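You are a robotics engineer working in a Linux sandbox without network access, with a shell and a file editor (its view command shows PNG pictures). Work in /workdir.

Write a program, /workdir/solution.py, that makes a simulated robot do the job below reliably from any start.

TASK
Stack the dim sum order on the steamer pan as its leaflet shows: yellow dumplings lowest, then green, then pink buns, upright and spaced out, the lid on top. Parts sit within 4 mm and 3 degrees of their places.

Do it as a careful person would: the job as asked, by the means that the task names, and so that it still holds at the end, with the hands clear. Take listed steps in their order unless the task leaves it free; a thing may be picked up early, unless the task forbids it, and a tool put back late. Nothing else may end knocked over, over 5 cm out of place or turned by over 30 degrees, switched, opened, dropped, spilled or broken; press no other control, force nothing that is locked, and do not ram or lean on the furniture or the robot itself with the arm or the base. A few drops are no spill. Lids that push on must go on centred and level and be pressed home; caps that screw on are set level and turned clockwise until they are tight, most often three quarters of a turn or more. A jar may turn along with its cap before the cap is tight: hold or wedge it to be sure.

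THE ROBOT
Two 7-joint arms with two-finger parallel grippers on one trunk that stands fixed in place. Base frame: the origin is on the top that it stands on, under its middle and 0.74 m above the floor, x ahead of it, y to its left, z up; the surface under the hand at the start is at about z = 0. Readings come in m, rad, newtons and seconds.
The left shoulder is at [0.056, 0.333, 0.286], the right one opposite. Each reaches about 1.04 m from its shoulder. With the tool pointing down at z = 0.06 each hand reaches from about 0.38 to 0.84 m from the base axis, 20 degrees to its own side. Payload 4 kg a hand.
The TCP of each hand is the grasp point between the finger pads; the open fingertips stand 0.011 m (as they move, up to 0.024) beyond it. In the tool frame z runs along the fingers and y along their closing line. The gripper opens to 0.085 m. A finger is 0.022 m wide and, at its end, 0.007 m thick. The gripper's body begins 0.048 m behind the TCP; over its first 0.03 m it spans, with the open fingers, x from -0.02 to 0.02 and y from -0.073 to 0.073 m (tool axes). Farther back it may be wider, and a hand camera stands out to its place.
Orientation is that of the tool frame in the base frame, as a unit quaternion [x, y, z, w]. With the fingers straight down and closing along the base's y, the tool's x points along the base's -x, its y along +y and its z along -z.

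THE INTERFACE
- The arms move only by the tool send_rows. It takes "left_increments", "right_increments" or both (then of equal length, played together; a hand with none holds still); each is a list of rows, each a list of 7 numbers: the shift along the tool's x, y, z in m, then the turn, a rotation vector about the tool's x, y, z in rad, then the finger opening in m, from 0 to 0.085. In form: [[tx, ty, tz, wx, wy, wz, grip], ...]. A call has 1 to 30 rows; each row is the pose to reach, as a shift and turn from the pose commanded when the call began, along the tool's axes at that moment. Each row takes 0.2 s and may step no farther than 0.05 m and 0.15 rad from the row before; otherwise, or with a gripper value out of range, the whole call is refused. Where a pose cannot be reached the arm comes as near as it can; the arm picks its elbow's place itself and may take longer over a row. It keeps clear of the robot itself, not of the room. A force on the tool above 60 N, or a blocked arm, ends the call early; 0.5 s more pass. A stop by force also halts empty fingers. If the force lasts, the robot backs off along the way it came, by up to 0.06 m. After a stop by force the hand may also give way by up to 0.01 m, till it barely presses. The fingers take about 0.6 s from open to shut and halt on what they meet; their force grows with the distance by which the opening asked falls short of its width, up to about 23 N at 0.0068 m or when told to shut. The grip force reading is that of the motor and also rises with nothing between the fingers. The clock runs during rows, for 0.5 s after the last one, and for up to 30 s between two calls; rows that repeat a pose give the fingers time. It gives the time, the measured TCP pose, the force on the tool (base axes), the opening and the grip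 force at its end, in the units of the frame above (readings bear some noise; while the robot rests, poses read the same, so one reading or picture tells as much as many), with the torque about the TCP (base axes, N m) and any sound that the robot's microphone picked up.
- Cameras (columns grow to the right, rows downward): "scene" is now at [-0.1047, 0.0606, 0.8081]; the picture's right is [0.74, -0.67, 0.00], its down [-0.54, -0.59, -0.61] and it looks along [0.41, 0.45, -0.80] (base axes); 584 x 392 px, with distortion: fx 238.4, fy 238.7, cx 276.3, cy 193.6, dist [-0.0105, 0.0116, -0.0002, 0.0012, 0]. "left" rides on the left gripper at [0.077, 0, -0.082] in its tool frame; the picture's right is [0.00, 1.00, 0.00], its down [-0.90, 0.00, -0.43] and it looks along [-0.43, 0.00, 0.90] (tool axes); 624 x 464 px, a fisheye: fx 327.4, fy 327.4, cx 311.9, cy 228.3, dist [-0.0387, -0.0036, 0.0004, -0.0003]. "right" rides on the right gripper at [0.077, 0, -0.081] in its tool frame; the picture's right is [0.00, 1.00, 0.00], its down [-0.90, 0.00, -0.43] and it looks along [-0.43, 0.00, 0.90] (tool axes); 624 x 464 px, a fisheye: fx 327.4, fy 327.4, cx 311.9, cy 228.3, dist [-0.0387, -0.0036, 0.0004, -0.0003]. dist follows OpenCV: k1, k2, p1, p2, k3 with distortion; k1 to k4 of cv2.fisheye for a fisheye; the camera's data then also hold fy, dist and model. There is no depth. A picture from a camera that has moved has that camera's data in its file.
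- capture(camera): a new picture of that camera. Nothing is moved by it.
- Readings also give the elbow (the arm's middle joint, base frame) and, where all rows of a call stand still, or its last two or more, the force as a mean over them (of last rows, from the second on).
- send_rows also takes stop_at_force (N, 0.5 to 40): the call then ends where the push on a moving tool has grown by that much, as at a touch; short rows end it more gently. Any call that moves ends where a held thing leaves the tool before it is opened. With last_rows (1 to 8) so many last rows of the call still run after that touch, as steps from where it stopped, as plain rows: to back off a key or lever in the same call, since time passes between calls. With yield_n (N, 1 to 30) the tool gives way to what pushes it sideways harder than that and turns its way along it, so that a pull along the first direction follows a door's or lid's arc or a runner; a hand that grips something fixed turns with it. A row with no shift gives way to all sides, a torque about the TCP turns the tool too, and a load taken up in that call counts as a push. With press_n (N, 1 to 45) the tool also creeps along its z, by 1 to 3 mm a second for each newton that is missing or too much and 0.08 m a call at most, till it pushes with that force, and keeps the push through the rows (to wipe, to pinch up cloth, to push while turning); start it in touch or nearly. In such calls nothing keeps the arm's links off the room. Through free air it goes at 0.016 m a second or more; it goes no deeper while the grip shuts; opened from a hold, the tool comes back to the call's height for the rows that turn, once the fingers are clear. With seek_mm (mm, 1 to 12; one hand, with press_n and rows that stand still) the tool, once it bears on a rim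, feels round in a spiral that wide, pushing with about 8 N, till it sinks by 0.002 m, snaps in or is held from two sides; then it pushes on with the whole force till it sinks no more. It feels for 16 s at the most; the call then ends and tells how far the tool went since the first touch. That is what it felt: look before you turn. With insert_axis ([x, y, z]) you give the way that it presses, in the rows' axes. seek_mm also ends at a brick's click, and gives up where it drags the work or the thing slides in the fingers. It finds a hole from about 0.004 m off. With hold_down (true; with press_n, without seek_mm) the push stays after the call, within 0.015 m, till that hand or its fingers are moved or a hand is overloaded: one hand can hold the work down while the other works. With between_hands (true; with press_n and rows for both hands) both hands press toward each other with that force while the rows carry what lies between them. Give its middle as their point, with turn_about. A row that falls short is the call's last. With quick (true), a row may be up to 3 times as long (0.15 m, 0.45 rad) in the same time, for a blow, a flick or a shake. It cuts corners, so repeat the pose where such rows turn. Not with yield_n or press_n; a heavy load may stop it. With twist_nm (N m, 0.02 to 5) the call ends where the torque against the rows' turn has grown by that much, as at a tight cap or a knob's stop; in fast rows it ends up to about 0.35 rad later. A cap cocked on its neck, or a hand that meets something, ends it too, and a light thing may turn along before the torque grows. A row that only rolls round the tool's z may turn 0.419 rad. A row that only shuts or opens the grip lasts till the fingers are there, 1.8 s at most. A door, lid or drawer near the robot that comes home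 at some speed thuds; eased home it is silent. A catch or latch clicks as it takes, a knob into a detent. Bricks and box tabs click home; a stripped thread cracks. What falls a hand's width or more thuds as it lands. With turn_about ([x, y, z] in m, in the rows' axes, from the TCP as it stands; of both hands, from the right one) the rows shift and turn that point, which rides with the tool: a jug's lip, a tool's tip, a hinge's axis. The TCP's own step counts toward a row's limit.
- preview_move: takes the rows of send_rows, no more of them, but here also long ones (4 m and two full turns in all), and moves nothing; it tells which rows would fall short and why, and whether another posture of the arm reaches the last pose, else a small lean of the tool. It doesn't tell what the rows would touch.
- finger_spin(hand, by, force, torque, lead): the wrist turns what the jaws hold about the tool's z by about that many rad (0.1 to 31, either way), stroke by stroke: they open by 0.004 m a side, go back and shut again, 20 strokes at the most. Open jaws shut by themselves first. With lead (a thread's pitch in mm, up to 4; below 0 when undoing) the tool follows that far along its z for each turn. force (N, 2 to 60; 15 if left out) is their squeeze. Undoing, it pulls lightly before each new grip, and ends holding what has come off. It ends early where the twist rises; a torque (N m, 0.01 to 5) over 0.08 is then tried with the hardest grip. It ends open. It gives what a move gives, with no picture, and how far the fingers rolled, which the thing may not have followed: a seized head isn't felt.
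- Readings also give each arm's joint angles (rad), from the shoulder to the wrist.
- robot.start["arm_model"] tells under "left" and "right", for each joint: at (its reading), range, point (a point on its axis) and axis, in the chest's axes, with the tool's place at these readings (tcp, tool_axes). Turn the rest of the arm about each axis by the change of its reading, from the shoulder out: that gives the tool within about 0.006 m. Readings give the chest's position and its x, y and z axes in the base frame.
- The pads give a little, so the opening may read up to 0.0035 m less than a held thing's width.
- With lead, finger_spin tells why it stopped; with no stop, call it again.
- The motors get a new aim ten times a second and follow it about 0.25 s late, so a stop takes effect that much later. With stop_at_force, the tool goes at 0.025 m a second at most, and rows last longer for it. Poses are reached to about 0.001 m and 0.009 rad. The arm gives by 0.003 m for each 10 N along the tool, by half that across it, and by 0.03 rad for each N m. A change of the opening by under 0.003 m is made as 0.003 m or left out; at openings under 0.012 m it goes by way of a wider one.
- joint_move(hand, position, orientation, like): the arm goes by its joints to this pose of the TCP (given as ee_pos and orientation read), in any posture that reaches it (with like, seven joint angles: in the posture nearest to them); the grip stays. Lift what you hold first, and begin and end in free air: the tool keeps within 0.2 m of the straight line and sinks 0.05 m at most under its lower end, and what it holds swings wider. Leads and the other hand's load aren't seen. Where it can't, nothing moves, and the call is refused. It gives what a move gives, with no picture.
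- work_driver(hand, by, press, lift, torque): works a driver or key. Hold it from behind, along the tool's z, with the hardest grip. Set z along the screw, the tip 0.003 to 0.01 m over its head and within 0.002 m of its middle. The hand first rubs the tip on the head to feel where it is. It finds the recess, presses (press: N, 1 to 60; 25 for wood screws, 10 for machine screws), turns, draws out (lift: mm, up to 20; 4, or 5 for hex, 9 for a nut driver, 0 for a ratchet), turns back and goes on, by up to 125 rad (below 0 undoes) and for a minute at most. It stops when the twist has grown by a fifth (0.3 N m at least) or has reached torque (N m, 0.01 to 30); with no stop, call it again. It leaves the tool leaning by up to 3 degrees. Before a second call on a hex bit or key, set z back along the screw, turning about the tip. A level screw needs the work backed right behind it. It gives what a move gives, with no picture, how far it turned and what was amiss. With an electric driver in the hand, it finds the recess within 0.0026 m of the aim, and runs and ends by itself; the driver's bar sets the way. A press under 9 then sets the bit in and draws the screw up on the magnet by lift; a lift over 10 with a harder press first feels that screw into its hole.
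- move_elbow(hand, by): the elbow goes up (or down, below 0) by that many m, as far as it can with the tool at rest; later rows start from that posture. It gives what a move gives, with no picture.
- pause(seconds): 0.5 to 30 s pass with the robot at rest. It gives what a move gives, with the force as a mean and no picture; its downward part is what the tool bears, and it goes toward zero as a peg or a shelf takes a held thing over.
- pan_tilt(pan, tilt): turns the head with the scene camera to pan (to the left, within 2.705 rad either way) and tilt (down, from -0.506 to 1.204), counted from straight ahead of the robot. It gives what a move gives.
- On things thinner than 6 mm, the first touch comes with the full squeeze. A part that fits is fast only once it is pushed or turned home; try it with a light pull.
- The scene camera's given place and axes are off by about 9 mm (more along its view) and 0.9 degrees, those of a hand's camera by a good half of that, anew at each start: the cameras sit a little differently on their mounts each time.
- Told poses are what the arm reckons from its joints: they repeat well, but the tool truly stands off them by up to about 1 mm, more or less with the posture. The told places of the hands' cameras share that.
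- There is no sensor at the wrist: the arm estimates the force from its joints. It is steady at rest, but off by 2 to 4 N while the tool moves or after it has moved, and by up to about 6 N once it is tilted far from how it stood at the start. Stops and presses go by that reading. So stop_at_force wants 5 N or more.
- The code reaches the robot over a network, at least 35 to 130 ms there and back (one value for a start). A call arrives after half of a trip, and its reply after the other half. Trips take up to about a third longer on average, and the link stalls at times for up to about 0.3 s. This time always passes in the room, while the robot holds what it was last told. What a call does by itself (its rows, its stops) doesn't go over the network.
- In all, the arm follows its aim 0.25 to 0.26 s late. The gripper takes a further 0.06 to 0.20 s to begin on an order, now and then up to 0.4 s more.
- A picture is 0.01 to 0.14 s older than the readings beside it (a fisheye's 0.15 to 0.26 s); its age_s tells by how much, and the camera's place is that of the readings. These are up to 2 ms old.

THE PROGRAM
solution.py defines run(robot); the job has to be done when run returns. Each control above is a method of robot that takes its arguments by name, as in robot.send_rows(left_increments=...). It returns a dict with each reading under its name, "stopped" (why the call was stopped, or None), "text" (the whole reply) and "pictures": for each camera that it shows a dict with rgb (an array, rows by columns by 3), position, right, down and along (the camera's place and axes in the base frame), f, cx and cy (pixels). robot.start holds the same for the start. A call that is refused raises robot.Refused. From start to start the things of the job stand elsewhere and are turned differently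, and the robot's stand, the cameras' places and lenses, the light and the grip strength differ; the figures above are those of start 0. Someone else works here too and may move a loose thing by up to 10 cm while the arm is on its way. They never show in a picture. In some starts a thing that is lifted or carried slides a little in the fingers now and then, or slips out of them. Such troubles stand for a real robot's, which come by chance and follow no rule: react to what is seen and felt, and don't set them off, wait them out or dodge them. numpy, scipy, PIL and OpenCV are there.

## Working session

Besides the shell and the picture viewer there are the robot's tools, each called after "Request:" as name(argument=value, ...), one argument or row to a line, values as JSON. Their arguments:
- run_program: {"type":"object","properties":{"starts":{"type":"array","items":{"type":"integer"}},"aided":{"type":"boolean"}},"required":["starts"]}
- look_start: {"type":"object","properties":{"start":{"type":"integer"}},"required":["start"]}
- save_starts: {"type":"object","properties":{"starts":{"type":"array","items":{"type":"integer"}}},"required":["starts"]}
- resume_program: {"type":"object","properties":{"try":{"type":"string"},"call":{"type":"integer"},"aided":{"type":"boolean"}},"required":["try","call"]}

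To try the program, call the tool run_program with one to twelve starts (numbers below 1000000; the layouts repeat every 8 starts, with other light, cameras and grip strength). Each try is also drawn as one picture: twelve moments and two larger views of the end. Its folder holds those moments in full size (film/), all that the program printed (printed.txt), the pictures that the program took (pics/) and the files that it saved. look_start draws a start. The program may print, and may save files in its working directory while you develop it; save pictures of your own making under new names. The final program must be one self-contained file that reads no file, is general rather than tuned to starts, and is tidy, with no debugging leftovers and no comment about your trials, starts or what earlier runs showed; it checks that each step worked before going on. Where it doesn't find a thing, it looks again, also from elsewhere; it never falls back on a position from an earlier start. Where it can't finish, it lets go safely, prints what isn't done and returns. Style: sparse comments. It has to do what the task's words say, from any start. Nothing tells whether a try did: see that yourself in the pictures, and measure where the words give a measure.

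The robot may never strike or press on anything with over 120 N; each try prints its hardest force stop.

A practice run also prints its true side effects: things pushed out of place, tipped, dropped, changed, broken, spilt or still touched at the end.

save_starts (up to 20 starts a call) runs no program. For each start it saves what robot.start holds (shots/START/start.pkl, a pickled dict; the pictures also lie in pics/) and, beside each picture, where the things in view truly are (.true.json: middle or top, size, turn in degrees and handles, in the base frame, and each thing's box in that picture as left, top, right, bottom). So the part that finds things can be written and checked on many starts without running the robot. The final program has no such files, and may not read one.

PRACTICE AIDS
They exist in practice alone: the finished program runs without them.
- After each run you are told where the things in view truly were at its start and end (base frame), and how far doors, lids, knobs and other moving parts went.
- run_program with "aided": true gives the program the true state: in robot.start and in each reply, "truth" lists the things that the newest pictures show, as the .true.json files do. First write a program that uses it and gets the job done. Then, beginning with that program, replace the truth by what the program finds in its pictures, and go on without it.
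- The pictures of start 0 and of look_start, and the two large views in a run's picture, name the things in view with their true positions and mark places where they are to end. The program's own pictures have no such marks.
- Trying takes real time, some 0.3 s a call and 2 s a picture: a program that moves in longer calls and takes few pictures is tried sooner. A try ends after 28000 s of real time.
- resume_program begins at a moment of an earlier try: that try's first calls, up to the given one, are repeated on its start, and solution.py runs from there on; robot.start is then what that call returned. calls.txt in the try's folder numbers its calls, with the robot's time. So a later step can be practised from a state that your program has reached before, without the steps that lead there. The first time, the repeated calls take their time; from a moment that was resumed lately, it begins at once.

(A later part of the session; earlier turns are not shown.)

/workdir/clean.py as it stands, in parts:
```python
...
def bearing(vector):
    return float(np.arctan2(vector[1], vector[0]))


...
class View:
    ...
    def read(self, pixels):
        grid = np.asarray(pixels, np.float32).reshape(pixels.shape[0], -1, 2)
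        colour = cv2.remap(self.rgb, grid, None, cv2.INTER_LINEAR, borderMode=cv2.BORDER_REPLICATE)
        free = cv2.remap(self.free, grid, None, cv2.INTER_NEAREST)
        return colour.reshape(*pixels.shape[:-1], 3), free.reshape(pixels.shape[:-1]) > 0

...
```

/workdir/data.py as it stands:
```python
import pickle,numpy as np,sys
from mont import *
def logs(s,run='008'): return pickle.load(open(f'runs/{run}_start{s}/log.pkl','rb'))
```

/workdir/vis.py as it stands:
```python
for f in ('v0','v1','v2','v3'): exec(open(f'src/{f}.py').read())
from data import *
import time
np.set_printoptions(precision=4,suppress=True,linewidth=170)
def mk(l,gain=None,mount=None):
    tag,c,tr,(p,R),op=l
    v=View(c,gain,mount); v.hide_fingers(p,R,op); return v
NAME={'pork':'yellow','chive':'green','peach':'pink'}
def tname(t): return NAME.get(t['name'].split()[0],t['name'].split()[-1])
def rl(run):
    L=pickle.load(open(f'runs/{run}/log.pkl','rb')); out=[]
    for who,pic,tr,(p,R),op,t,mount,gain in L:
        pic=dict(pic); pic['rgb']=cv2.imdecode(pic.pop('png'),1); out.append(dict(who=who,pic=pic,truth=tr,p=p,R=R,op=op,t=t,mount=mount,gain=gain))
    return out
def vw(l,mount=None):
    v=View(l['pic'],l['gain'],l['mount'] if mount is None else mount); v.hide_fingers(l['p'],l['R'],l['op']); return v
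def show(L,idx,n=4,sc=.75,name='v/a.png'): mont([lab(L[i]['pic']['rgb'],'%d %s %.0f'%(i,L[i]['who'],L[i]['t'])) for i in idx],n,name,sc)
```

Request:
run_program(
  starts=[5,8,57],
  aided=true,
)

```text
start 5: the program ran to its end; ended at 644 s after 443 calls; force stops 0; side effects: none; picture: runs/033_start5/film.png
truly, at the start (base frame, m): dim sum basket middle [0.601, 0.106, 0.04], turned 78.0 degrees; pork dumpling middle [0.738, 0.605, 0.03], turned 79.0 degrees; pork dumpling middle [0.631, 0.702, 0.03], turned 179.0 degrees; pork dumpling middle [0.495, 0.653, 0.03], turned -131.0 degrees; dim sum basket middle [0.428, 0.13, 0.04], turned 79.0 degrees; chive dumpling middle [0.753, 0.677, 0.032], turned 79.0 degrees; chive dumpling middle [0.616, 0.629, 0.032], turned 129.0 degrees; chive dumpling middle [0.509, 0.726, 0.032], turned 179.0 degrees; dim sum basket middle [0.461, 0.302, 0.04], turned 79.0 degrees; peach bun middle [0.677, 0.617, 0.034], turned 79.0 degrees; peach bun middle [0.556, 0.641, 0.034], turned 129.0 degrees; peach bun middle [0.57, 0.714, 0.034], turned 179.0 degrees; dim sum lid middle [0.5, 0.504, 0.042], turned 79.0 degrees; staff t-shirt middle [0.301, -0.097, 0.044], its own corners (two of the hem, then the upper outer ends) [[0.395, -0.106, 0.004], [0.287, -0.113, 0.002], [0.405, 0.014, 0.012], [0.358, -0.169, 0.001]], the middle of its top edge [0.199, -0.043, 0.005], 12% lying open; dim sum leaflet middle [0.564, 0.354, 0.089], turned 130.0 degrees; dim sum board middle [0.569, 0.393, 0.006], turned 79.0 degrees
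truly, at the end (base frame, m): dim sum basket middle [0.627, 0.38, 0.122], turned 79.0 degrees; dim sum basket middle [0.627, 0.381, 0.171], turned 78.0 degrees; dim sum basket middle [0.628, 0.381, 0.073], turned 79.0 degrees; dim sum lid middle [0.628, 0.381, 0.222], turned 79.0 degrees; steamer pan middle [0.628, 0.381, 0.032], turned 79.0 degrees; dim sum board middle [0.569, 0.393, 0.006], turned 79.0 degrees; dim sum tray middle [0.624, 0.665, 0.018], turned 79.0 degrees; folded staff t-shirt middle [0.414, -0.383, 0.029], turned 80.0 degrees
The leaflet lies on the parts; it is laid aside.
The order is stacked.
end t 644.3 calls 322 pics 113 elbow 0.122

start 8: the program ran to its end; ended at 507 s after 386 calls; force stops 0; side effects: none; picture: runs/033_start8/film.png
truly, at the start (base frame, m): dim sum basket middle [0.548, 0.223, 0.04], turned 82.0 degrees; pork dumpling middle [0.657, 0.729, 0.03], turned 82.0 degrees; pork dumpling middle [0.606, 0.811, 0.03], turned 132.0 degrees; pork dumpling middle [0.544, 0.82, 0.03], turned -178.0 degrees; pork dumpling middle [0.411, 0.764, 0.03], turned -128.0 degrees; dim sum basket middle [0.375, 0.238, 0.04], turned 82.0 degrees; chive dumpling middle [0.667, 0.803, 0.032], turned 82.0 degrees; chive dumpling middle [0.534, 0.747, 0.032], turned 132.0 degrees; chive dumpling middle [0.421, 0.837, 0.032], turned -178.0 degrees; dim sum basket middle [0.399, 0.411, 0.04], turned 82.0 degrees; peach bun middle [0.595, 0.738, 0.034], turned 82.0 degrees; peach bun middle [0.472, 0.755, 0.034], turned 132.0 degrees; peach bun middle [0.483, 0.828, 0.034], turned -178.0 degrees; dim sum lid middle [0.424, 0.614, 0.042], turned 82.0 degrees; staff t-shirt middle [0.261, 0.004, 0.044], its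 own corners (two of the hem, then the upper outer ends) [[0.356, -0.001, 0.004], [0.248, -0.014, 0.002], [0.359, 0.121, 0.012], [0.322, -0.065, 0.001]], the middle of its top edge [0.156, 0.051, 0.005], 12% lying open; dim sum leaflet middle [0.221, 0.59, 0.133], turned 82.0 degrees
truly, at the end (base frame, m): dim sum basket middle [0.561, 0.501, 0.122], turned 82.0 degrees; dim sum basket middle [0.561, 0.5, 0.171], turned 82.0 degrees; dim sum basket middle [0.56, 0.5, 0.073], turned 82.0 degrees; dim sum lid middle [0.56, 0.5, 0.222], turned 83.0 degrees; steamer pan middle [0.56, 0.5, 0.032], turned 82.0 degrees; dim sum board middle [0.5, 0.508, 0.006], turned 82.0 degrees; dim sum tray middle [0.539, 0.783, 0.018], turned 82.0 degrees; dim sum leaflet middle [0.221, 0.59, 0.133], turned 82.0 degrees
The order is stacked.
end t 507.2 calls 286 pics 95 elbow 0.097

start 57: the program ran to its end; ended at 544 s after 409 calls; force stops 0; side effects: none; picture: runs/033_start57/film.png
truly, at the start (base frame, m): dim sum basket middle [0.23, -0.228, 0.04], turned 33.0 degrees; pork dumpling middle [0.681, 0.025, 0.03], turned 33.0 degrees; pork dumpling middle [0.708, 0.118, 0.03], turned 83.0 degrees; pork dumpling middle [0.674, 0.169, 0.03], turned 133.0 degrees; pork dumpling middle [0.544, 0.232, 0.03], turned -177.0 degrees; dim sum basket middle [0.125, -0.088, 0.04], turned 33.0 degrees; chive dumpling middle [0.742, 0.066, 0.032], turned 33.0 degrees; chive dumpling middle [0.612, 0.129, 0.032], turned 83.0 degrees; chive dumpling middle [0.606, 0.273, 0.032], turned 133.0 degrees; dim sum basket middle [0.271, 0.008, 0.04], turned 33.0 degrees; peach bun middle [0.646, 0.077, 0.034], turned 33.0 degrees; peach bun middle [0.578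, 0.18, 0.034], turned 83.0 degrees; peach bun middle [0.64, 0.221, 0.034], turned 133.0 degrees; dim sum lid middle [0.441, 0.123, 0.042], turned 33.0 degrees; dim sum leaflet middle [0.338, 0.31, 0.133], turned 37.0 degrees; dim sum tray middle [0.643, 0.149, 0.018], turned 33.0 degrees
truly, at the end (base frame, m): dim sum basket middle [0.444, -0.054, 0.122], turned 33.0 degrees; dim sum basket middle [0.444, -0.054, 0.171], turned 33.0 degrees; dim sum basket middle [0.444, -0.054, 0.073], turned 33.0 degrees; dim sum lid middle [0.444, -0.054, 0.222], turned 33.0 degrees; steamer pan middle [0.444, -0.054, 0.032], turned 33.0 degrees; dim sum board middle [0.411, -0.004, 0.006], turned 33.0 degrees; dim sum tray middle [0.643, 0.149, 0.018], turned 33.0 degrees; dim sum leaflet middle [0.338, 0.31, 0.133], turned 37.0 degrees
The order is stacked.
end t 543.6 calls 304 pics 97 elbow 0.120
```

```bash
cd /workdir; python3 ev.py 033; grep -hv "STACKED\|filled\|mount" runs/033_start*/notes.txt | cut -c1-200; cp -r src src_033
```

```text
033_start5     b1(+0,+0|+0) b2(-1,-1|+0) b3(-1,+0|-1) lid(+0,+0|+0) y4 1.9/1.9 t0 g3 2.4/1.4 t0 p3 1.7/1.5 t0
033_start8     b1(+0,+0|+0) b2(+1,+1|+0) b3(+1,+0|+0) lid(+0,+0|+1) y4 0.9/0.9 t0 g3 1.3/1.5 t0 p3 2.2/2.4 t0
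033_start57    b1(+0,+0|+0) b2(+0,+0|+0) b3(+0,+0|+0) lid(+0,+0|+0) y4 1.0/1.0 t0 g3 1.3/1.3 t0 p3 1.5/1.5 t0
 113.7 touch False [0.0, 0.4, 2.0] [-1.4, -1.3, -1.0]
 172.0 survey dir 78.6 pan [627.6, 381.0, 52.0] 14 pics 27
 511.2 pink moved from [676.0, 617.0, 16.0] tilt 0.20 sq 0.065 
 512.8 pink moved from [645.0, 632.0, 16.0] tilt 0.20 sq 0.065 
  77.2 survey dir 33.2 pan [443.7, -54.8, 52.0] 14 pics 11
  60.7 survey dir 82.2 pan [560.0, 499.4, 52.0] 14 pics 10
```

View /workdir/runs/033_start5/film.png

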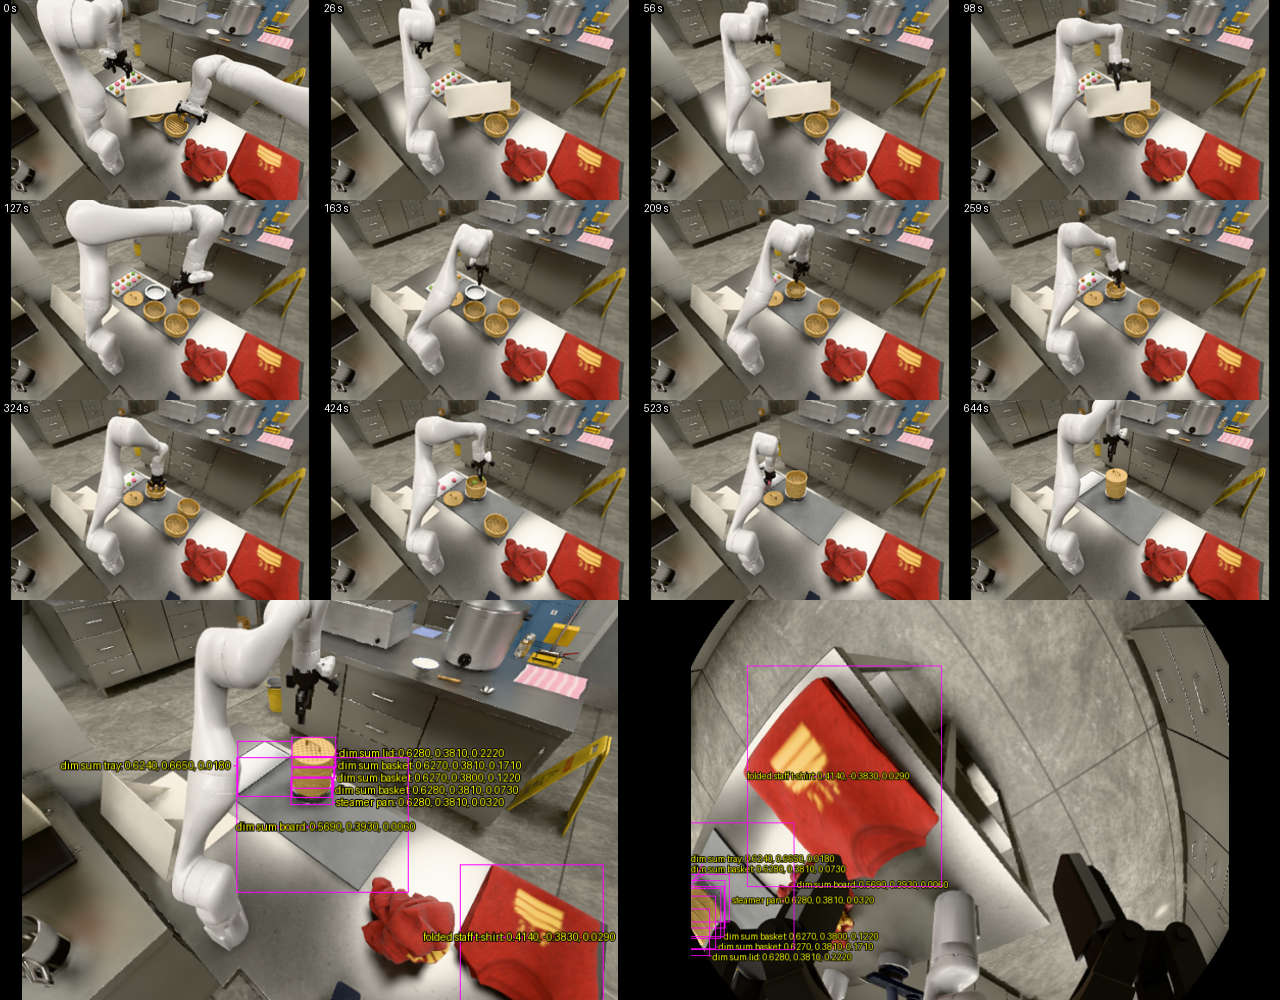

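Request:
run_program(
  starts=[64,65,66,67,68,69,70,71,72,73,75,77],
  aided=true,
)

```text
start 64: the program ran to its end; ended at 580 s after 415 calls; force stops 0; side effects: none; picture: runs/034_start64/film.png
truly, at the start (base frame, m): dim sum basket middle [0.548, 0.223, 0.04], turned 82.0 degrees; pork dumpling middle [0.657, 0.729, 0.03], turned 82.0 degrees; pork dumpling middle [0.606, 0.811, 0.03], turned 132.0 degrees; pork dumpling middle [0.544, 0.82, 0.03], turned -178.0 degrees; pork dumpling middle [0.411, 0.764, 0.03], turned -128.0 degrees; dim sum basket middle [0.375, 0.238, 0.04], turned 82.0 degrees; chive dumpling middle [0.667, 0.803, 0.032], turned 82.0 degrees; chive dumpling middle [0.534, 0.747, 0.032], turned 132.0 degrees; chive dumpling middle [0.421, 0.837, 0.032], turned -178.0 degrees; dim sum basket middle [0.399, 0.411, 0.04], turned 82.0 degrees; peach bun middle [0.595, 0.738, 0.034], turned 82.0 degrees; peach bun middle [0.472, 0.755, 0.034], turned 132.0 degrees; peach bun middle [0.483, 0.828, 0.034], turned -178.0 degrees; dim sum lid middle [0.424, 0.614, 0.042], turned 82.0 degrees; dim sum leaflet middle [0.221, 0.59, 0.133], turned 82.0 degrees; staff t-shirt middle [0.261, 0.004, 0.044], its own corners (two of the hem, then the upper outer ends) [[0.356, -0.001, 0.004], [0.248, -0.014, 0.002], [0.359, 0.121, 0.012], [0.322, -0.065, 0.001]], the middle of its top edge [0.156, 0.051, 0.005], 12% lying open
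truly, at the end (base frame, m): dim sum basket middle [0.56, 0.499, 0.122], turned 82.0 degrees; dim sum basket middle [0.56, 0.499, 0.171], turned 82.0 degrees; dim sum basket middle [0.56, 0.501, 0.073], turned 82.0 degrees; dim sum lid middle [0.56, 0.5, 0.222], turned 82.0 degrees; steamer pan middle [0.56, 0.5, 0.032], turned 82.0 degrees; dim sum board middle [0.5, 0.508, 0.006], turned 82.0 degrees; dim sum leaflet middle [0.221, 0.59, 0.133], turned 82.0 degrees; dim sum tray middle [0.539, 0.783, 0.018], turned 82.0 degrees
The order is stacked.
end t 580.2 calls 311 pics 99 elbow 0.113

start 65: the program ran to its end; ended at 553 s after 396 calls; force stops 0; side effects: none; picture: runs/034_start65/film.png
truly, at the start (base frame, m): dim sum basket middle [0.23, -0.228, 0.04], turned 33.0 degrees; pork dumpling middle [0.681, 0.025, 0.03], turned 33.0 degrees; pork dumpling middle [0.708, 0.118, 0.03], turned 83.0 degrees; pork dumpling middle [0.674, 0.169, 0.03], turned 133.0 degrees; pork dumpling middle [0.544, 0.232, 0.03], turned -177.0 degrees; dim sum basket middle [0.125, -0.088, 0.04], turned 33.0 degrees; chive dumpling middle [0.742, 0.066, 0.032], turned 33.0 degrees; chive dumpling middle [0.612, 0.129, 0.032], turned 83.0 degrees; chive dumpling middle [0.606, 0.273, 0.032], turned 133.0 degrees; dim sum basket middle [0.271, 0.008, 0.04], turned 33.0 degrees; peach bun middle [0.646, 0.077, 0.034], turned 33.0 degrees; peach bun middle [0.578, 0.18, 0.034], turned 83.0 degrees; peach bun middle [0.64, 0.221, 0.034], turned 133.0 degrees; dim sum lid middle [0.441, 0.123, 0.042], turned 33.0 degrees; dim sum leaflet middle [0.338, 0.31, 0.133], turned 37.0 degrees; dim sum board middle [0.411, -0.004, 0.006], turned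 33.0 degrees
truly, at the end (base frame, m): dim sum basket middle [0.444, -0.054, 0.122], turned 33.0 degrees; dim sum basket middle [0.445, -0.054, 0.171], turned 33.0 degrees; dim sum basket middle [0.445, -0.054, 0.073], turned 33.0 degrees; dim sum lid middle [0.444, -0.054, 0.222], turned 33.0 degrees; steamer pan middle [0.444, -0.054, 0.032], turned 33.0 degrees; dim sum board middle [0.411, -0.004, 0.006], turned 33.0 degrees; dim sum tray middle [0.643, 0.149, 0.018], turned 33.0 degrees; dim sum leaflet middle [0.338, 0.31, 0.133], turned 37.0 degrees
The order is stacked.
end t 552.6 calls 293 pics 97 elbow 0.084

start 66: the simulator could not run this start; take another

start 67: the program ran to its end; ended at 612 s after 459 calls; force stops 0; side effects: dimsum pork1 broken; picture: runs/034_start67/film.png
truly, at the start (base frame, m): dim sum basket middle [0.574, 0.185, 0.04], turned 80.0 degrees; pork dumpling middle [0.702, 0.686, 0.03], turned 80.0 degrees; pork dumpling middle [0.655, 0.77, 0.03], turned 130.0 degrees; pork dumpling middle [0.594, 0.781, 0.03], turned 180.0 degrees; pork dumpling middle [0.458, 0.731, 0.03], turned -130.0 degrees; dim sum basket middle [0.401, 0.207, 0.04], turned 80.0 degrees; chive dumpling middle [0.716, 0.759, 0.032], turned 80.0 degrees; chive dumpling middle [0.58, 0.709, 0.032], turned 130.0 degrees; chive dumpling middle [0.472, 0.803, 0.032], turned 180.0 degrees; dim sum basket middle [0.432, 0.379, 0.04], turned 80.0 degrees; peach bun middle [0.641, 0.697, 0.034], turned 80.0 degrees; peach bun middle [0.519, 0.72, 0.034], turned 130.0 degrees; peach bun middle [0.533, 0.792, 0.034], turned 180.0 degrees; dim sum lid middle [0.466, 0.581, 0.042], turned 80.0 degrees; staff t-shirt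 middle [0.278, -0.023, 0.044], its own corners (two of the hem, then the upper outer ends) [[0.372, -0.031, 0.004], [0.264, -0.04, 0.002], [0.38, 0.09, 0.012], [0.336, -0.094, 0.001]], the middle of its top edge [0.175, 0.029, 0.005], 12% lying open; dim sum leaflet middle [0.248, 0.59, 0.133], turned 79.0 degrees
truly, at the end (base frame, m): dim sum basket middle [0.596, 0.461, 0.122], turned 78.0 degrees; dim sum basket middle [0.597, 0.462, 0.171], turned 80.0 degrees; dim sum basket middle [0.596, 0.461, 0.073], turned 79.0 degrees; dim sum lid middle [0.596, 0.462, 0.222], turned 80.0 degrees; steamer pan middle [0.596, 0.461, 0.032], turned 80.0 degrees; dim sum board middle [0.537, 0.471, 0.006], turned 80.0 degrees; dim sum tray middle [0.587, 0.745, 0.018], turned 80.0 degrees; dim sum leaflet middle [0.248, 0.59, 0.133], turned 79.0 degrees
The order is stacked.
end t 611.7 calls 346 pics 107 elbow 0.117

start 68: the program ran to its end; ended at 571 s after 413 calls; force stops 0; side effects: none; picture: runs/034_start68/film.png
truly, at the start (base frame, m): dim sum basket middle [0.572, 0.184, 0.04], turned 78.0 degrees; pork dumpling middle [0.716, 0.681, 0.03], turned 78.0 degrees; pork dumpling middle [0.671, 0.766, 0.03], turned 128.0 degrees; pork dumpling middle [0.611, 0.779, 0.03], turned 178.0 degrees; pork dumpling middle [0.474, 0.733, 0.03], turned -132.0 degrees; dim sum basket middle [0.4, 0.211, 0.04], turned 78.0 degrees; chive dumpling middle [0.732, 0.753, 0.032], turned 78.0 degrees; chive dumpling middle [0.595, 0.707, 0.032], turned 128.0 degrees; chive dumpling middle [0.489, 0.805, 0.032], turned 178.0 degrees; dim sum basket middle [0.436, 0.382, 0.04], turned 78.0 degrees; peach bun middle [0.656, 0.694, 0.034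], turned 78.0 degrees; peach bun middle [0.534, 0.72, 0.034], turned 128.0 degrees; peach bun middle [0.55, 0.792, 0.034], turned 178.0 degrees; dim sum lid middle [0.476, 0.583, 0.042], turned 78.0 degrees; dim sum leaflet middle [0.259, 0.617, 0.133], turned 72.0 degrees; staff t-shirt middle [0.27, -0.015, 0.044], its own corners (two of the hem, then the upper outer ends) [[0.364, -0.026, 0.004], [0.255, -0.031, 0.002], [0.375, 0.095, 0.012], [0.325, -0.088, 0.001]], the middle of its top edge [0.168, 0.04, 0.005], 12% lying open
truly, at the end (base frame, m): dim sum basket middle [0.604, 0.458, 0.122], turned 78.0 degrees; dim sum basket middle [0.603, 0.458, 0.171], turned 78.0 degrees; dim sum basket middle [0.602, 0.459, 0.073], turned 78.0 degrees; dim sum lid middle [0.603, 0.458, 0.222], turned 78.0 degrees; steamer pan middle [0.603, 0.458, 0.032], turned 78.0 degrees; dim sum board middle [0.544, 0.471, 0.006], turned 78.0 degrees; dim sum tray middle [0.603, 0.743, 0.018], turned 78.0 degrees; dim sum leaflet middle [0.259, 0.617, 0.133], turned 72.0 degrees
The order is stacked.
end t 571.0 calls 309 pics 96 elbow 0.122

start 69: the program ran to its end; ended at 353 s after 175 calls; force stops 0; side effects: none; picture: runs/034_start69/film.png
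truly, at the start (base frame, m): dim sum basket middle [0.602, 0.106, 0.04], turned 78.0 degrees; pork dumpling middle [0.738, 0.605, 0.03], turned 79.0 degrees; pork dumpling middle [0.692, 0.689, 0.03], turned 129.0 degrees; pork dumpling middle [0.631, 0.702, 0.03], turned 179.0 degrees; pork dumpling middle [0.495, 0.653, 0.03], turned -131.0 degrees; dim sum basket middle [0.428, 0.13, 0.04], turned 79.0 degrees; chive dumpling middle [0.753, 0.677, 0.032], turned 79.0 degrees; chive dumpling middle [0.617, 0.629, 0.032], turned 129.0 degrees; chive dumpling middle [0.51, 0.726, 0.032], turned 179.0 degrees; dim sum basket middle [0.461, 0.302, 0.04], turned 79.0 degrees; peach bun middle [0.677, 0.617, 0.034], turned 79.0 degrees; peach bun middle [0.556, 0.641, 0.034], turned 129.0 degrees; peach bun middle [0.57, 0.714, 0.034], turned 179.0 degrees; dim sum lid middle [0.5, 0.504, 0.042], turned 79.0 degrees; staff t-shirt middle [0.301, -0.097, 0.044], its own corners (two of the hem, then the upper outer ends) [[0.395, -0.107, 0.004], [0.287, -0.113, 0.002], [0.405, 0.014, 0.012], [0.358, -0.169, 0.001]], the middle of its top edge [0.199, -0.043, 0.005], 12% lying open; dim sum leaflet middle [0.564, 0.353, 0.089], turned 130.0 degrees
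truly, at the end (base frame, m): dim sum basket middle [0.602, 0.106, 0.04], turned 78.0 degrees; pork dumpling middle [0.738, 0.605, 0.03], turned 79.0 degrees; pork dumpling middle [0.692, 0.689, 0.03], turned 129.0 degrees; pork dumpling middle [0.631, 0.702, 0.03], turned 179.0 degrees; dim sum basket middle [0.428, 0.13, 0.04], turned 79.0 degrees; chive dumpling middle [0.753, 0.677, 0.032], turned 79.0 degrees; chive dumpling middle [0.617, 0.629, 0.032], turned 129.0 degrees; dim sum basket middle [0.461, 0.302, 0.04], turned 79.0 degrees; peach bun middle [0.677, 0.617, 0.034], turned 79.0 degrees; dim sum lid middle [0.5, 0.504, 0.042], turned 79.0 degrees; steamer pan middle [0.628, 0.381, 0.032], turned 79.0 degrees; dim sum board middle [0.569, 0.393, 0.006], turned 79.0 degrees; folded staff t-shirt middle [0.414, -0.383, 0.029], turned 80.0 degrees
The leaflet lies on the parts; it is laid aside.
Trying again: not found: basket, yellow, green, pink
Trying again: the leaflet lies on the parts and cannot be laid aside
Not done: the whole order (the leaflet lies on the parts and cannot be laid aside).
end t 352.5 calls 101 pics 68 elbow 0.105

start 70: the program ran to its end; ended at 574 s after 432 calls; force stops 0; side effects: none; picture: runs/034_start70/film.png
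truly, at the start (base frame, m): dim sum basket middle [0.6, 0.128, 0.04], turned 81.0 degrees; pork dumpling middle [0.717, 0.632, 0.03], turned 81.0 degrees; pork dumpling middle [0.668, 0.715, 0.03], turned 131.0 degrees; pork dumpling middle [0.606, 0.725, 0.03], turned -179.0 degrees; pork dumpling middle [0.472, 0.671, 0.03], turned -129.0 degrees; dim sum basket middle [0.426, 0.146, 0.04], turned 81.0 degrees; chive dumpling middle [0.729, 0.705, 0.032], turned 81.0 degrees; chive dumpling middle [0.595, 0.652, 0.032], turned 131.0 degrees; chive dumpling middle [0.484, 0.744, 0.032], turned -179.0 degrees; dim sum basket middle [0.454, 0.319, 0.04], turned 81.0 degrees; peach bun middle [0.656, 0.642, 0.034], turned 81.0 degrees; peach bun middle [0.533, 0.661, 0.034], turned 131.0 degrees; peach bun middle [0.545, 0.734, 0.034], turned -179.0 degrees; dim sum lid middle [0.483, 0.522, 0.042], turned 81.0 degrees; folded staff t-shirt middle [0.433, -0.367, 0.029], turned 82.0 degrees; folded staff t-shirt middle [0.439, -0.362, 0.01], turned 80.0 degrees
truly, at the end (base frame, m): dim sum basket middle [0.615, 0.404, 0.122], turned 81.0 degrees; dim sum basket middle [0.616, 0.405, 0.171], turned 81.0 degrees; dim sum basket middle [0.616, 0.404, 0.073], turned 81.0 degrees; dim sum lid middle [0.617, 0.404, 0.222], turned 81.0 degrees; steamer pan middle [0.616, 0.404, 0.032], turned 81.0 degrees; dim sum board middle [0.557, 0.414, 0.006], turned 81.0 degrees; dim sum tray middle [0.601, 0.688, 0.018], turned 81.0 degrees; folded staff t-shirt middle [0.433, -0.367, 0.029], turned 82.0 degrees; dim sum leaflet middle [0.247, 0.365, 0.133], turned 85.0 degrees
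The order is stacked.
end t 573.6 calls 323 pics 106 elbow 0.123

start 71: the program ran to its end; ended at 523 s after 393 calls; force stops 0; side effects: none; picture: runs/034_start71/film.png
truly, at the start (base frame, m): dim sum basket middle [0.269, -0.226, 0.04], turned 35.0 degrees; pork dumpling middle [0.713, 0.04, 0.03], turned 35.0 degrees; pork dumpling middle [0.738, 0.133, 0.03], turned 85.0 degrees; pork dumpling middle [0.703, 0.184, 0.03], turned 135.0 degrees; pork dumpling middle [0.571, 0.243, 0.03], turned -175.0 degrees; dim sum basket middle [0.161, -0.089, 0.04], turned 35.0 degrees; chive dumpling middle [0.774, 0.082, 0.032], turned 35.0 degrees; chive dumpling middle [0.642, 0.141, 0.032], turned 85.0 degrees; chive dumpling middle [0.632, 0.285, 0.032], turned 135.0 degrees; dim sum basket middle [0.304, 0.011, 0.04], turned 35.0 degrees; peach bun middle [0.677, 0.09, 0.034], turned 35.0 degrees; peach bun middle [0.606, 0.192, 0.034], turned 85.0 degrees; peach bun middle [0.667, 0.234, 0.034], turned 135.0 degrees; dim sum lid middle [0.471, 0.131, 0.042], turned 35.0 degrees; dim sum leaflet middle [0.338, 0.308, 0.133], turned 37.0 degrees; steamer pan middle [0.479, -0.046, 0.032], turned 35.0 degrees
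truly, at the end (base frame, m): dim sum basket middle [0.479, -0.047, 0.122], turned 34.0 degrees; dim sum basket middle [0.479, -0.047, 0.171], turned 35.0 degrees; dim sum basket middle [0.48, -0.046, 0.073], turned 35.0 degrees; dim sum lid middle [0.479, -0.047, 0.222], turned 34.0 degrees; steamer pan middle [0.479, -0.046, 0.032], turned 35.0 degrees; dim sum board middle [0.444, 0.003, 0.006], turned 35.0 degrees; dim sum tray middle [0.672, 0.162, 0.018], turned 35.0 degrees; dim sum leaflet middle [0.338, 0.308, 0.133], turned 37.0 degrees
The order is stacked.
end t 522.9 calls 294 pics 95 elbow 0.084

start 72: the program ran to its end; ended at 538 s after 387 calls; force stops 0; side effects: none; picture: runs/034_start72/film.png
truly, at the start (base frame, m): dim sum basket middle [0.548, 0.223, 0.04], turned 82.0 degrees; pork dumpling middle [0.657, 0.729, 0.03], turned 82.0 degrees; pork dumpling middle [0.606, 0.811, 0.03], turned 132.0 degrees; pork dumpling middle [0.544, 0.82, 0.03], turned -178.0 degrees; pork dumpling middle [0.411, 0.764, 0.03], turned -128.0 degrees; dim sum basket middle [0.375, 0.238, 0.04], turned 82.0 degrees; chive dumpling middle [0.667, 0.803, 0.032], turned 82.0 degrees; chive dumpling middle [0.534, 0.747, 0.032], turned 132.0 degrees; chive dumpling middle [0.421, 0.837, 0.032], turned -178.0 degrees; dim sum basket middle [0.399, 0.411, 0.04], turned 82.0 degrees; peach bun middle [0.595, 0.738, 0.034], turned 82.0 degrees; peach bun middle [0.472, 0.755, 0.034], turned 132.0 degrees; peach bun middle [0.483, 0.828, 0.034], turned -178.0 degrees; dim sum lid middle [0.424, 0.614, 0.042], turned 82.0 degrees; staff t-shirt middle [0.261, 0.004, 0.044], its own corners (two of the hem, then the upper outer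 ends) [[0.356, -0.001, 0.004], [0.248, -0.014, 0.002], [0.359, 0.121, 0.012], [0.322, -0.065, 0.001]], the middle of its top edge [0.156, 0.051, 0.005], 12% lying open; dim sum leaflet middle [0.221, 0.59, 0.133], turned 82.0 degrees
truly, at the end (base frame, m): dim sum basket middle [0.56, 0.5, 0.122], turned 82.0 degrees; dim sum basket middle [0.561, 0.501, 0.171], turned 82.0 degrees; dim sum basket middle [0.561, 0.5, 0.073], turned 81.0 degrees; dim sum lid middle [0.56, 0.5, 0.222], turned 82.0 degrees; steamer pan middle [0.56, 0.5, 0.032], turned 82.0 degrees; dim sum board middle [0.5, 0.508, 0.006], turned 82.0 degrees; dim sum tray middle [0.539, 0.783, 0.018], turned 82.0 degrees; dim sum leaflet middle [0.221, 0.59, 0.133], turned 82.0 degrees
The order is stacked.
end t 538.1 calls 288 pics 93 elbow 0.132

start 73: the program ran to its end; ended at 594 s after 428 calls; force stops 0; side effects: none; picture: runs/034_start73/film.png
truly, at the start (base frame, m): dim sum basket middle [0.23, -0.228, 0.04], turned 33.0 degrees; pork dumpling middle [0.681, 0.025, 0.03], turned 33.0 degrees; pork dumpling middle [0.708, 0.118, 0.03], turned 83.0 degrees; pork dumpling middle [0.674, 0.169, 0.03], turned 133.0 degrees; pork dumpling middle [0.544, 0.232, 0.03], turned -177.0 degrees; dim sum basket middle [0.125, -0.088, 0.04], turned 33.0 degrees; chive dumpling middle [0.742, 0.066, 0.032], turned 33.0 degrees; chive dumpling middle [0.612, 0.129, 0.032], turned 83.0 degrees; chive dumpling middle [0.606, 0.273, 0.032], turned 133.0 degrees; dim sum basket middle [0.271, 0.008, 0.04], turned 33.0 degrees; peach bun middle [0.646, 0.077, 0.034], turned 33.0 degrees; peach bun middle [0.578, 0.18, 0.034], turned 83.0 degrees; peach bun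 middle [0.64, 0.221, 0.034], turned 133.0 degrees; dim sum lid middle [0.441, 0.123, 0.042], turned 33.0 degrees; dim sum leaflet middle [0.338, 0.31, 0.133], turned 37.0 degrees; steamer pan middle [0.444, -0.054, 0.032], turned 33.0 degrees
truly, at the end (base frame, m): dim sum basket middle [0.444, -0.055, 0.122], turned 34.0 degrees; dim sum basket middle [0.446, -0.054, 0.171], turned 33.0 degrees; dim sum basket middle [0.443, -0.055, 0.073], turned 33.0 degrees; dim sum lid middle [0.444, -0.053, 0.222], turned 33.0 degrees; steamer pan middle [0.444, -0.054, 0.032], turned 33.0 degrees; dim sum board middle [0.411, -0.004, 0.006], turned 33.0 degrees; dim sum tray middle [0.643, 0.149, 0.018], turned 33.0 degrees; dim sum leaflet middle [0.338, 0.31, 0.133], turned 37.0 degrees
The order is stacked.
end t 593.6 calls 320 pics 101 elbow 0.083

start 75: the program ran to its end; ended at 534 s after 394 calls; force stops 0; side effects: none; picture: runs/034_start75/film.png
truly, at the start (base frame, m): dim sum basket middle [0.574, 0.185, 0.04], turned 80.0 degrees; pork dumpling middle [0.702, 0.686, 0.03], turned 80.0 degrees; pork dumpling middle [0.655, 0.77, 0.03], turned 130.0 degrees; pork dumpling middle [0.594, 0.781, 0.03], turned 180.0 degrees; pork dumpling middle [0.458, 0.731, 0.03], turned -130.0 degrees; dim sum basket middle [0.401, 0.207, 0.04], turned 80.0 degrees; chive dumpling middle [0.716, 0.759, 0.032], turned 80.0 degrees; chive dumpling middle [0.58, 0.709, 0.032], turned 130.0 degrees; chive dumpling middle [0.472, 0.803, 0.032], turned 180.0 degrees; dim sum basket middle [0.432, 0.379, 0.04], turned 80.0 degrees; peach bun middle [0.641, 0.697, 0.034], turned 80.0 degrees; peach bun middle [0.519, 0.72, 0.034], turned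 130.0 degrees; peach bun middle [0.533, 0.792, 0.034], turned 180.0 degrees; dim sum lid middle [0.466, 0.581, 0.042], turned 80.0 degrees; staff t-shirt middle [0.278, -0.023, 0.044], its own corners (two of the hem, then the upper outer ends) [[0.372, -0.031, 0.004], [0.264, -0.04, 0.002], [0.38, 0.09, 0.012], [0.336, -0.094, 0.001]], the middle of its top edge [0.175, 0.029, 0.005], 12% lying open; dim sum leaflet middle [0.248, 0.59, 0.133], turned 79.0 degrees
truly, at the end (base frame, m): dim sum basket middle [0.596, 0.462, 0.122], turned 79.0 degrees; dim sum basket middle [0.596, 0.46, 0.171], turned 80.0 degrees; dim sum basket middle [0.596, 0.46, 0.073], turned 80.0 degrees; dim sum lid middle [0.596, 0.461, 0.222], turned 79.0 degrees; steamer pan middle [0.596, 0.461, 0.032], turned 80.0 degrees; dim sum board middle [0.537, 0.471, 0.006], turned 80.0 degrees; dim sum tray middle [0.587, 0.745, 0.018], turned 80.0 degrees; dim sum leaflet middle [0.248, 0.59, 0.133], turned 79.0 degrees
The order is stacked.
end t 533.5 calls 291 pics 96 elbow 0.114

start 77: the program ran to its end; ended at 602 s after 367 calls; force stops 0; side effects: dimsum pork1 broken; picture: runs/034_start77/film.png
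truly, at the start (base frame, m): dim sum basket middle [0.601, 0.106, 0.04], turned 78.0 degrees; pork dumpling middle [0.738, 0.605, 0.03], turned 79.0 degrees; pork dumpling middle [0.692, 0.69, 0.03], turned 129.0 degrees; pork dumpling middle [0.631, 0.702, 0.03], turned 179.0 degrees; pork dumpling middle [0.495, 0.653, 0.03], turned -131.0 degrees; dim sum basket middle [0.428, 0.13, 0.04], turned 79.0 degrees; chive dumpling middle [0.616, 0.629, 0.032], turned 129.0 degrees; chive dumpling middle [0.509, 0.726, 0.032], turned 179.0 degrees; dim sum basket middle [0.461, 0.302, 0.04], turned 79.0 degrees; peach bun middle [0.677, 0.617, 0.034], turned 79.0 degrees; peach bun middle [0.556, 0.641, 0.034], turned 129.0 degrees; peach bun middle [0.57, 0.714, 0.034], turned 179.0 degrees; dim sum lid middle [0.5, 0.504, 0.042], turned 79.0 degrees; dim sum leaflet middle [0.564, 0.354, 0.089], turned 130.0 degrees; staff t-shirt middle [0.301, -0.097, 0.044], its own corners (two of the hem, then the upper outer ends) [[0.395, -0.106, 0.004], [0.287, -0.113, 0.002], [0.405, 0.014, 0.012], [0.358, -0.169, 0.001]], the middle of its top edge [0.199, -0.043, 0.005], 12% lying open; dim sum board middle [0.569, 0.393, 0.006], turned 79.0 degrees
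truly, at the end (base frame, m): dim sum basket middle [0.601, 0.106, 0.04], turned 78.0 degrees; pork dumpling middle [0.656, 0.401, 0.071], turned 70.0 degrees; pork dumpling middle [0.647, 0.354, 0.071], turned 24.0 degrees; pork dumpling middle [0.639, 0.77, 0.02], turned -161.0 degrees; pork dumpling middle [0.61, 0.409, 0.071], turned -176.0 degrees; dim sum basket middle [0.428, 0.13, 0.04], turned 79.0 degrees; chive dumpling middle [0.753, 0.677, 0.032], turned 79.0 degrees; chive dumpling middle [0.616, 0.629, 0.032], turned 129.0 degrees; chive dumpling middle [0.509, 0.726, 0.032], turned 179.0 degrees; dim sum basket middle [0.628, 0.381, 0.073], turned 79.0 degrees; peach bun middle [0.677, 0.617, 0.034], turned 79.0 degrees; peach bun middle [0.556, 0.641, 0.034], turned 129.0 degrees; peach bun middle [0.57, 0.714, 0.034], turned 179.0 degrees; dim sum lid middle [0.5, 0.504, 0.042], turned 79.0 degrees; steamer pan middle [0.628, 0.381, 0.032], turned 79.0 degrees; dim sum board middle [0.569, 0.393, 0.006], turned 79.0 degrees
The leaflet lies on the parts; it is laid aside.
Trying again: not found: yellow
Trying again: not found: yellow
Not done: the yellow dumplings and all above them (not found: yellow).
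end t 601.6 calls 242 pics 115 elbow 0.098
```

```bash
cd /workdir; python3 ev.py 034; for s in 64 65 67 68 69 70 71 72 73 75 77; do echo "== $s"; grep -v "STACKED\|filled\|mount\|survey" runs/034_start$s/notes.txt | cut -c1-170 | head -22; done
```

```text
034_start64    b1(+0,+1|+0) b2(+0,-1|+0) b3(+0,-1|+0) lid(+0,+0|+0) y4 0.9/0.9 t0 g3 1.2/0.2 t0 p3 2.2/2.0 t0
034_start65    b1(+1,+0|+0) b2(+0,+0|+0) b3(+1,+0|+0) lid(+0,+0|+0) y4 1.9/1.8 t0 g3 1.7/1.7 t0 p3 1.8/0.8 t0
034_start67    b1(+0,+0|-1) b2(+0,+0|-2) b3(+1,+1|+0) lid(+0,+1|+0) y4 1.1/0.9 t0 g3 1.2/1.5 t0 p3 1.3/1.0 t0
034_start68    b1(-1,+1|+0) b2(+1,+0|+0) b3(+0,+0|+0) lid(+0,+0|+0) y4 1.5/1.3 t0 g3 1.7/2.3 t0 p3 2.4/2.4 t0
034_start69    
034_start70    b1(+0,+0|+0) b2(-1,+0|+0) b3(+0,+1|+0) lid(+1,+0|+0) y4 1.4/1.4 t0 g3 2.0/2.1 t0 p3 2.7/2.2 t0
034_start71    b1(+1,+0|+0) b2(+0,-1|-1) b3(+0,-1|+0) lid(+0,-1|-1) y4 2.1/2.1 t0 g3 3.0/2.4 t0 p3 2.3/1.7 t0
034_start72    b1(+1,+0|-1) b2(+0,+0|+0) b3(+1,+1|+0) lid(+0,+0|+0) y4 1.9/2.0 t0 g3 0.2/0.2 t0 p3 1.1/2.2 t0
034_start73    b1(-1,-1|+0) b2(+0,-1|+1) b3(+2,+0|+0) lid(+0,+1|+0) y4 1.6/2.7 t0 g3 1.6/1.6 t0 p3 1.5/2.0 t0
034_start75    b1(+0,-1|+0) b2(+0,+1|-1) b3(+0,-1|+0) lid(+0,+0|-1) y4 1.1/2.0 t0 g3 1.4/0.9 t0 p3 1.3/1.3 t0
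034_start77    b1(+0,+0|+0) y3 1.4/1.4 t0
== 64
 439.2    holds False true-est [2.0, -0.2, -48.2] yaw 82.0 tilt 0 op -1.4
 439.2 pink missed from [595.0, 739.0, 16.0] tilt 0.15 sq 0.065 
== 65
 163.6 STOP stopped in row 7 (left hand): the held thing left the tool; the comman rows 7 grip 30.4 30.0
 282.0 green moved from [742.0, 66.0, 16.0] tilt 0.30 sq 0.065 
== 67
  68.4 pick failed basket
 121.7    holds False true-est [-0.1, -0.0, -49.7] yaw 128.0 tilt 0 op -1.4
 121.7 yellow missed from [656.0, 771.0, 16.0] tilt 0.30 sq 0.065 
 164.8    holds False true-est [0.4, -1.4, -51.1] yaw 80.0 tilt 0 op -1.0
 164.8 yellow missed from [703.0, 686.0, 16.0] tilt 0.30 sq 0.065 
 286.7 touch False [-0.3, -0.4, 3.7] [-2.8, -1.5, 5.0]
 291.1   loose basket ([1.0, -1.2, -8.7], [-0.6, 2.1], 80.2, 's0.94') true-est [0.3, 0.9, 2.7] yaw 79.0 tilt 0
 328.5 STOP stopped in row 1 (left hand): the held thing left the tool; the comman rows 7 grip 36.3 37.2
 330.3    holds False true-est [0.7, -0.1, -50.7] yaw 79.0 tilt 0 op 0.1
 330.3 green missed from [716.0, 759.0, 16.0] tilt 0.40 sq 0.065 
== 68
== 69
 101.1 STOP stopped in row 16 (left hand): the held thing left the tool; the comma rows 22 grip 0.0 0.0
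 190.1 UNWIND left [-0.0, 0.63, 0.05, 0.95, -0.2, 1.09, 0.35]
 274.4 UNWIND left [0.16, 0.61, 0.11, 0.99, -0.03, 1.05, -0.07]
== 70
 157.5 yellow set from [635.0, 380.0, 57.0] tilt 0.05 sq 0.065 stray
 234.0    holds False true-est [1.2, -1.3, -48.9] yaw -129.0 tilt 0 op -0.4
 234.0 yellow missed from [471.0, 672.0, 16.0] tilt 0.00 sq 0.065 
 307.5 green moved from [727.0, 707.0, 16.0] tilt 0.35 sq 0.065 
 308.5 green moved from [729.0, 706.0, 16.0] tilt 0.36 sq 0.065 
== 71
== 72
  36.7 elbow left [132.0, 55.0] dt 1.8 shift [-0.1, -0.2, 1.1] [-0.57, 0.75, -0.32, 1.39, 0.25, 1.05, 1.78]
== 73
 170.7    holds False true-est [-0.2, 0.1, -50.5] yaw 84.0 tilt 0 op -0.2
 170.7 yellow missed from [708.0, 118.0, 16.0] tilt 0.15 sq 0.065 
 406.6 pick failed basket
== 75
 442.7 STOP stopped in row 8 (left hand): the held thing left the tool; the comman rows 8 grip 39.7 39.1
 449.7    holds True true-est [-0.2, -0.2, -2.4] yaw 41.0 tilt 1 op -1.8
== 77
 232.0    holds False true-est [0.1, 0.1, -50.5] yaw 78.0 tilt 0 op -1.4
 232.0 yellow missed from [738.0, 604.0, 16.0] tilt 0.25 sq 0.065 
 311.5    holds False true-est [4.7, 69.0, -57.0] yaw -169.0 tilt 132 op -1.8
 311.5 yellow missed from [631.0, 702.0, 16.0] tilt 0.15 sq 0.065 
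 313.1 yellow moved from [631.0, 702.0, 16.0] tilt 0.16 sq 0.077 
 327.8 STOP stopped in row 1 (left hand): the held thing left the tool; the comman rows 4 grip 30.6 30.4
 415.8 UNWIND left [0.14, 0.67, 0.1, 0.84, -0.09, 1.24, 0.08]
 509.6 UNWIND left [0.13, 0.66, 0.09, 0.85, -0.08, 1.23, 0.08]
```

```bash
cd /workdir; ls runs/034_start77; awk '{print}' runs/034_start77/calls.txt | sed -n '118,150p' | cut -c1-130; cat > t32.py <<'E'
exec(open('vis.py').read())
import sys
for r,t0,t1 in (('034_start77',220,250),('034_start77',300,335),('034_start67',112,135),('034_start67',155,180)):
    print(r)
    for i,l in enumerate(rl(r)):
        if t0<l['t']<t1:
            T=[t for t in l['truth'] if tname(t)=='yellow']
            t=min(T,key=lambda t:np.linalg.norm(t['centre']-l['p']))
            print(i,l['who'][:12],l['t'],'op %.1f'%(l['op']*1e3),'tool',((t['centre']-l['p'])@l['R']*1e3).round(1),t['centre'],t['yaw'],t['tilt'],'rel yaw %.0f'%((np.degrees(bearing(l['R'][:,1]))-t['yaw'])%180))
E
python3 t32.py
```

```text
calls.txt
film
film.png
log.pkl
notes.txt
pics
printed.txt
solution.py
118 225.3 s send_rows
119 226.1 s send_rows
120 227.1 s send_rows
121 228.4 s send_rows
122 230.0 s send_rows
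123 232.0 s send_rows
124 232.2 s capture
125 233.6 s send_rows
126 233.7 s capture
127 235.4 s send_rows
128 235.5 s capture
129 237.2 s send_rows
130 238.0 s send_rows
131 239.1 s send_rows
132 239.9 s send_rows
133 240.7 s send_rows
134 242.0 s send_rows
135 243.4 s send_rows
136 245.4 s send_rows
137 245.5 s capture
138 247.0 s send_rows
139 249.6 s send_rows
140 250.4 s send_rows
141 250.6 s capture
142 252.1 s send_rows
143 252.2 s capture
144 253.7 s send_rows
145 254.5 s send_rows
146 255.3 s send_rows
147 256.1 s send_rows
148 257.8 s send_rows
149 259.0 s send_rows
150 261.0 s send_rows
034_start77
34 move_dumplin 221.8 op 44.1 tool [ 0.8  0.6 46.5] [0.738, 0.605, 0.03] 79.0 0 rel yaw 41
35 move_dumplin 232.0 op 30.0 tool [-12.5  -0.3  63.6] [0.738, 0.605, 0.03] 78.0 0 rel yaw 42
36 move_dumplin 233.6 op 44.1 tool [-14.3   0.5  73.8] [0.738, 0.605, 0.03] 78.0 0 rel yaw 42
37 move_dumplin 235.4 op 44.1 tool [-0.1 -0.4 46.8] [0.738, 0.605, 0.03] 78.0 0 rel yaw 42
38 move_dumplin 245.4 op 29.3 tool [-0.1  0.1 16.1] [0.738, 0.605, 0.08] 78.0 0 rel yaw 42
034_start77
49 move_dumplin 301.6 op 43.7 tool [ 0.1 -0.3 45.8] [0.631, 0.702, 0.03] 179.0 0 rel yaw 84
50 move_dumplin 311.5 op 29.6 tool [-11.6 -68.9  70.6] [0.637, 0.771, 0.024] -169.0 132 rel yaw 72
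51 move_dumplin 313.1 op 43.7 tool [-11.6 -68.4  82.3] [0.639, 0.77, 0.02] -161.0 147 rel yaw 64
52 move_dumplin 315.3 op 43.7 tool [-0.1  0.6 73.6] [0.495, 0.653, 0.03] -131.0 0 rel yaw 33
53 move_dumplin 317.1 op 43.7 tool [ 0.9 -0.1 43.7] [0.495, 0.653, 0.03] -131.0 0 rel yaw 34
54 move_dumplin 326.9 op 30.4 tool [ 0.5 -0.4 13.4] [0.495, 0.653, 0.079] -131.0 0 rel yaw 34
55 move_dumplin 332.4 op 30.4 tool [ 0.7 -0.3 13.8] [0.61, 0.409, 0.138] -176.0 0 rel yaw 34
56 set_down/mov 334.0 op 30.4 tool [ 0.1  0.6 14.2] [0.609, 0.409, 0.109] -176.0 0 rel yaw 33
034_start67
20 move_dumplin 113.3 op 43.2 tool [ 0.2  0.9 47.9] [0.655, 0.77, 0.03] 130.0 0 rel yaw 155
21 move_dumplin 121.7 op 30.0 tool [-15.1   0.   64. ] [0.654, 0.771, 0.03] 128.0 0 rel yaw 157
22 move_dumplin 123.3 op 43.2 tool [-18.2  -1.1  72.4] [0.654, 0.771, 0.03] 128.0 0 rel yaw 164
23 move_dumplin 125.0 op 43.2 tool [-0.   0.7 47.7] [0.654, 0.771, 0.03] 128.0 0 rel yaw 164
034_start67
30 move_dumplin 164.8 op 30.4 tool [-14.6   1.4  64. ] [0.703, 0.686, 0.03] 80.0 0 rel yaw 33
31 move_dumplin 166.3 op 43.2 tool [-18.    1.1  72.9] [0.703, 0.686, 0.03] 80.0 0 rel yaw 32
32 move_dumplin 168.0 op 43.2 tool [ 0.5 -0.1 47.4] [0.703, 0.686, 0.03] 80.0 0 rel yaw 33
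33 move_dumplin 175.4 op 29.6 tool [-0.   0.  16.4] [0.702, 0.686, 0.08] 79.0 0 rel yaw 33
```

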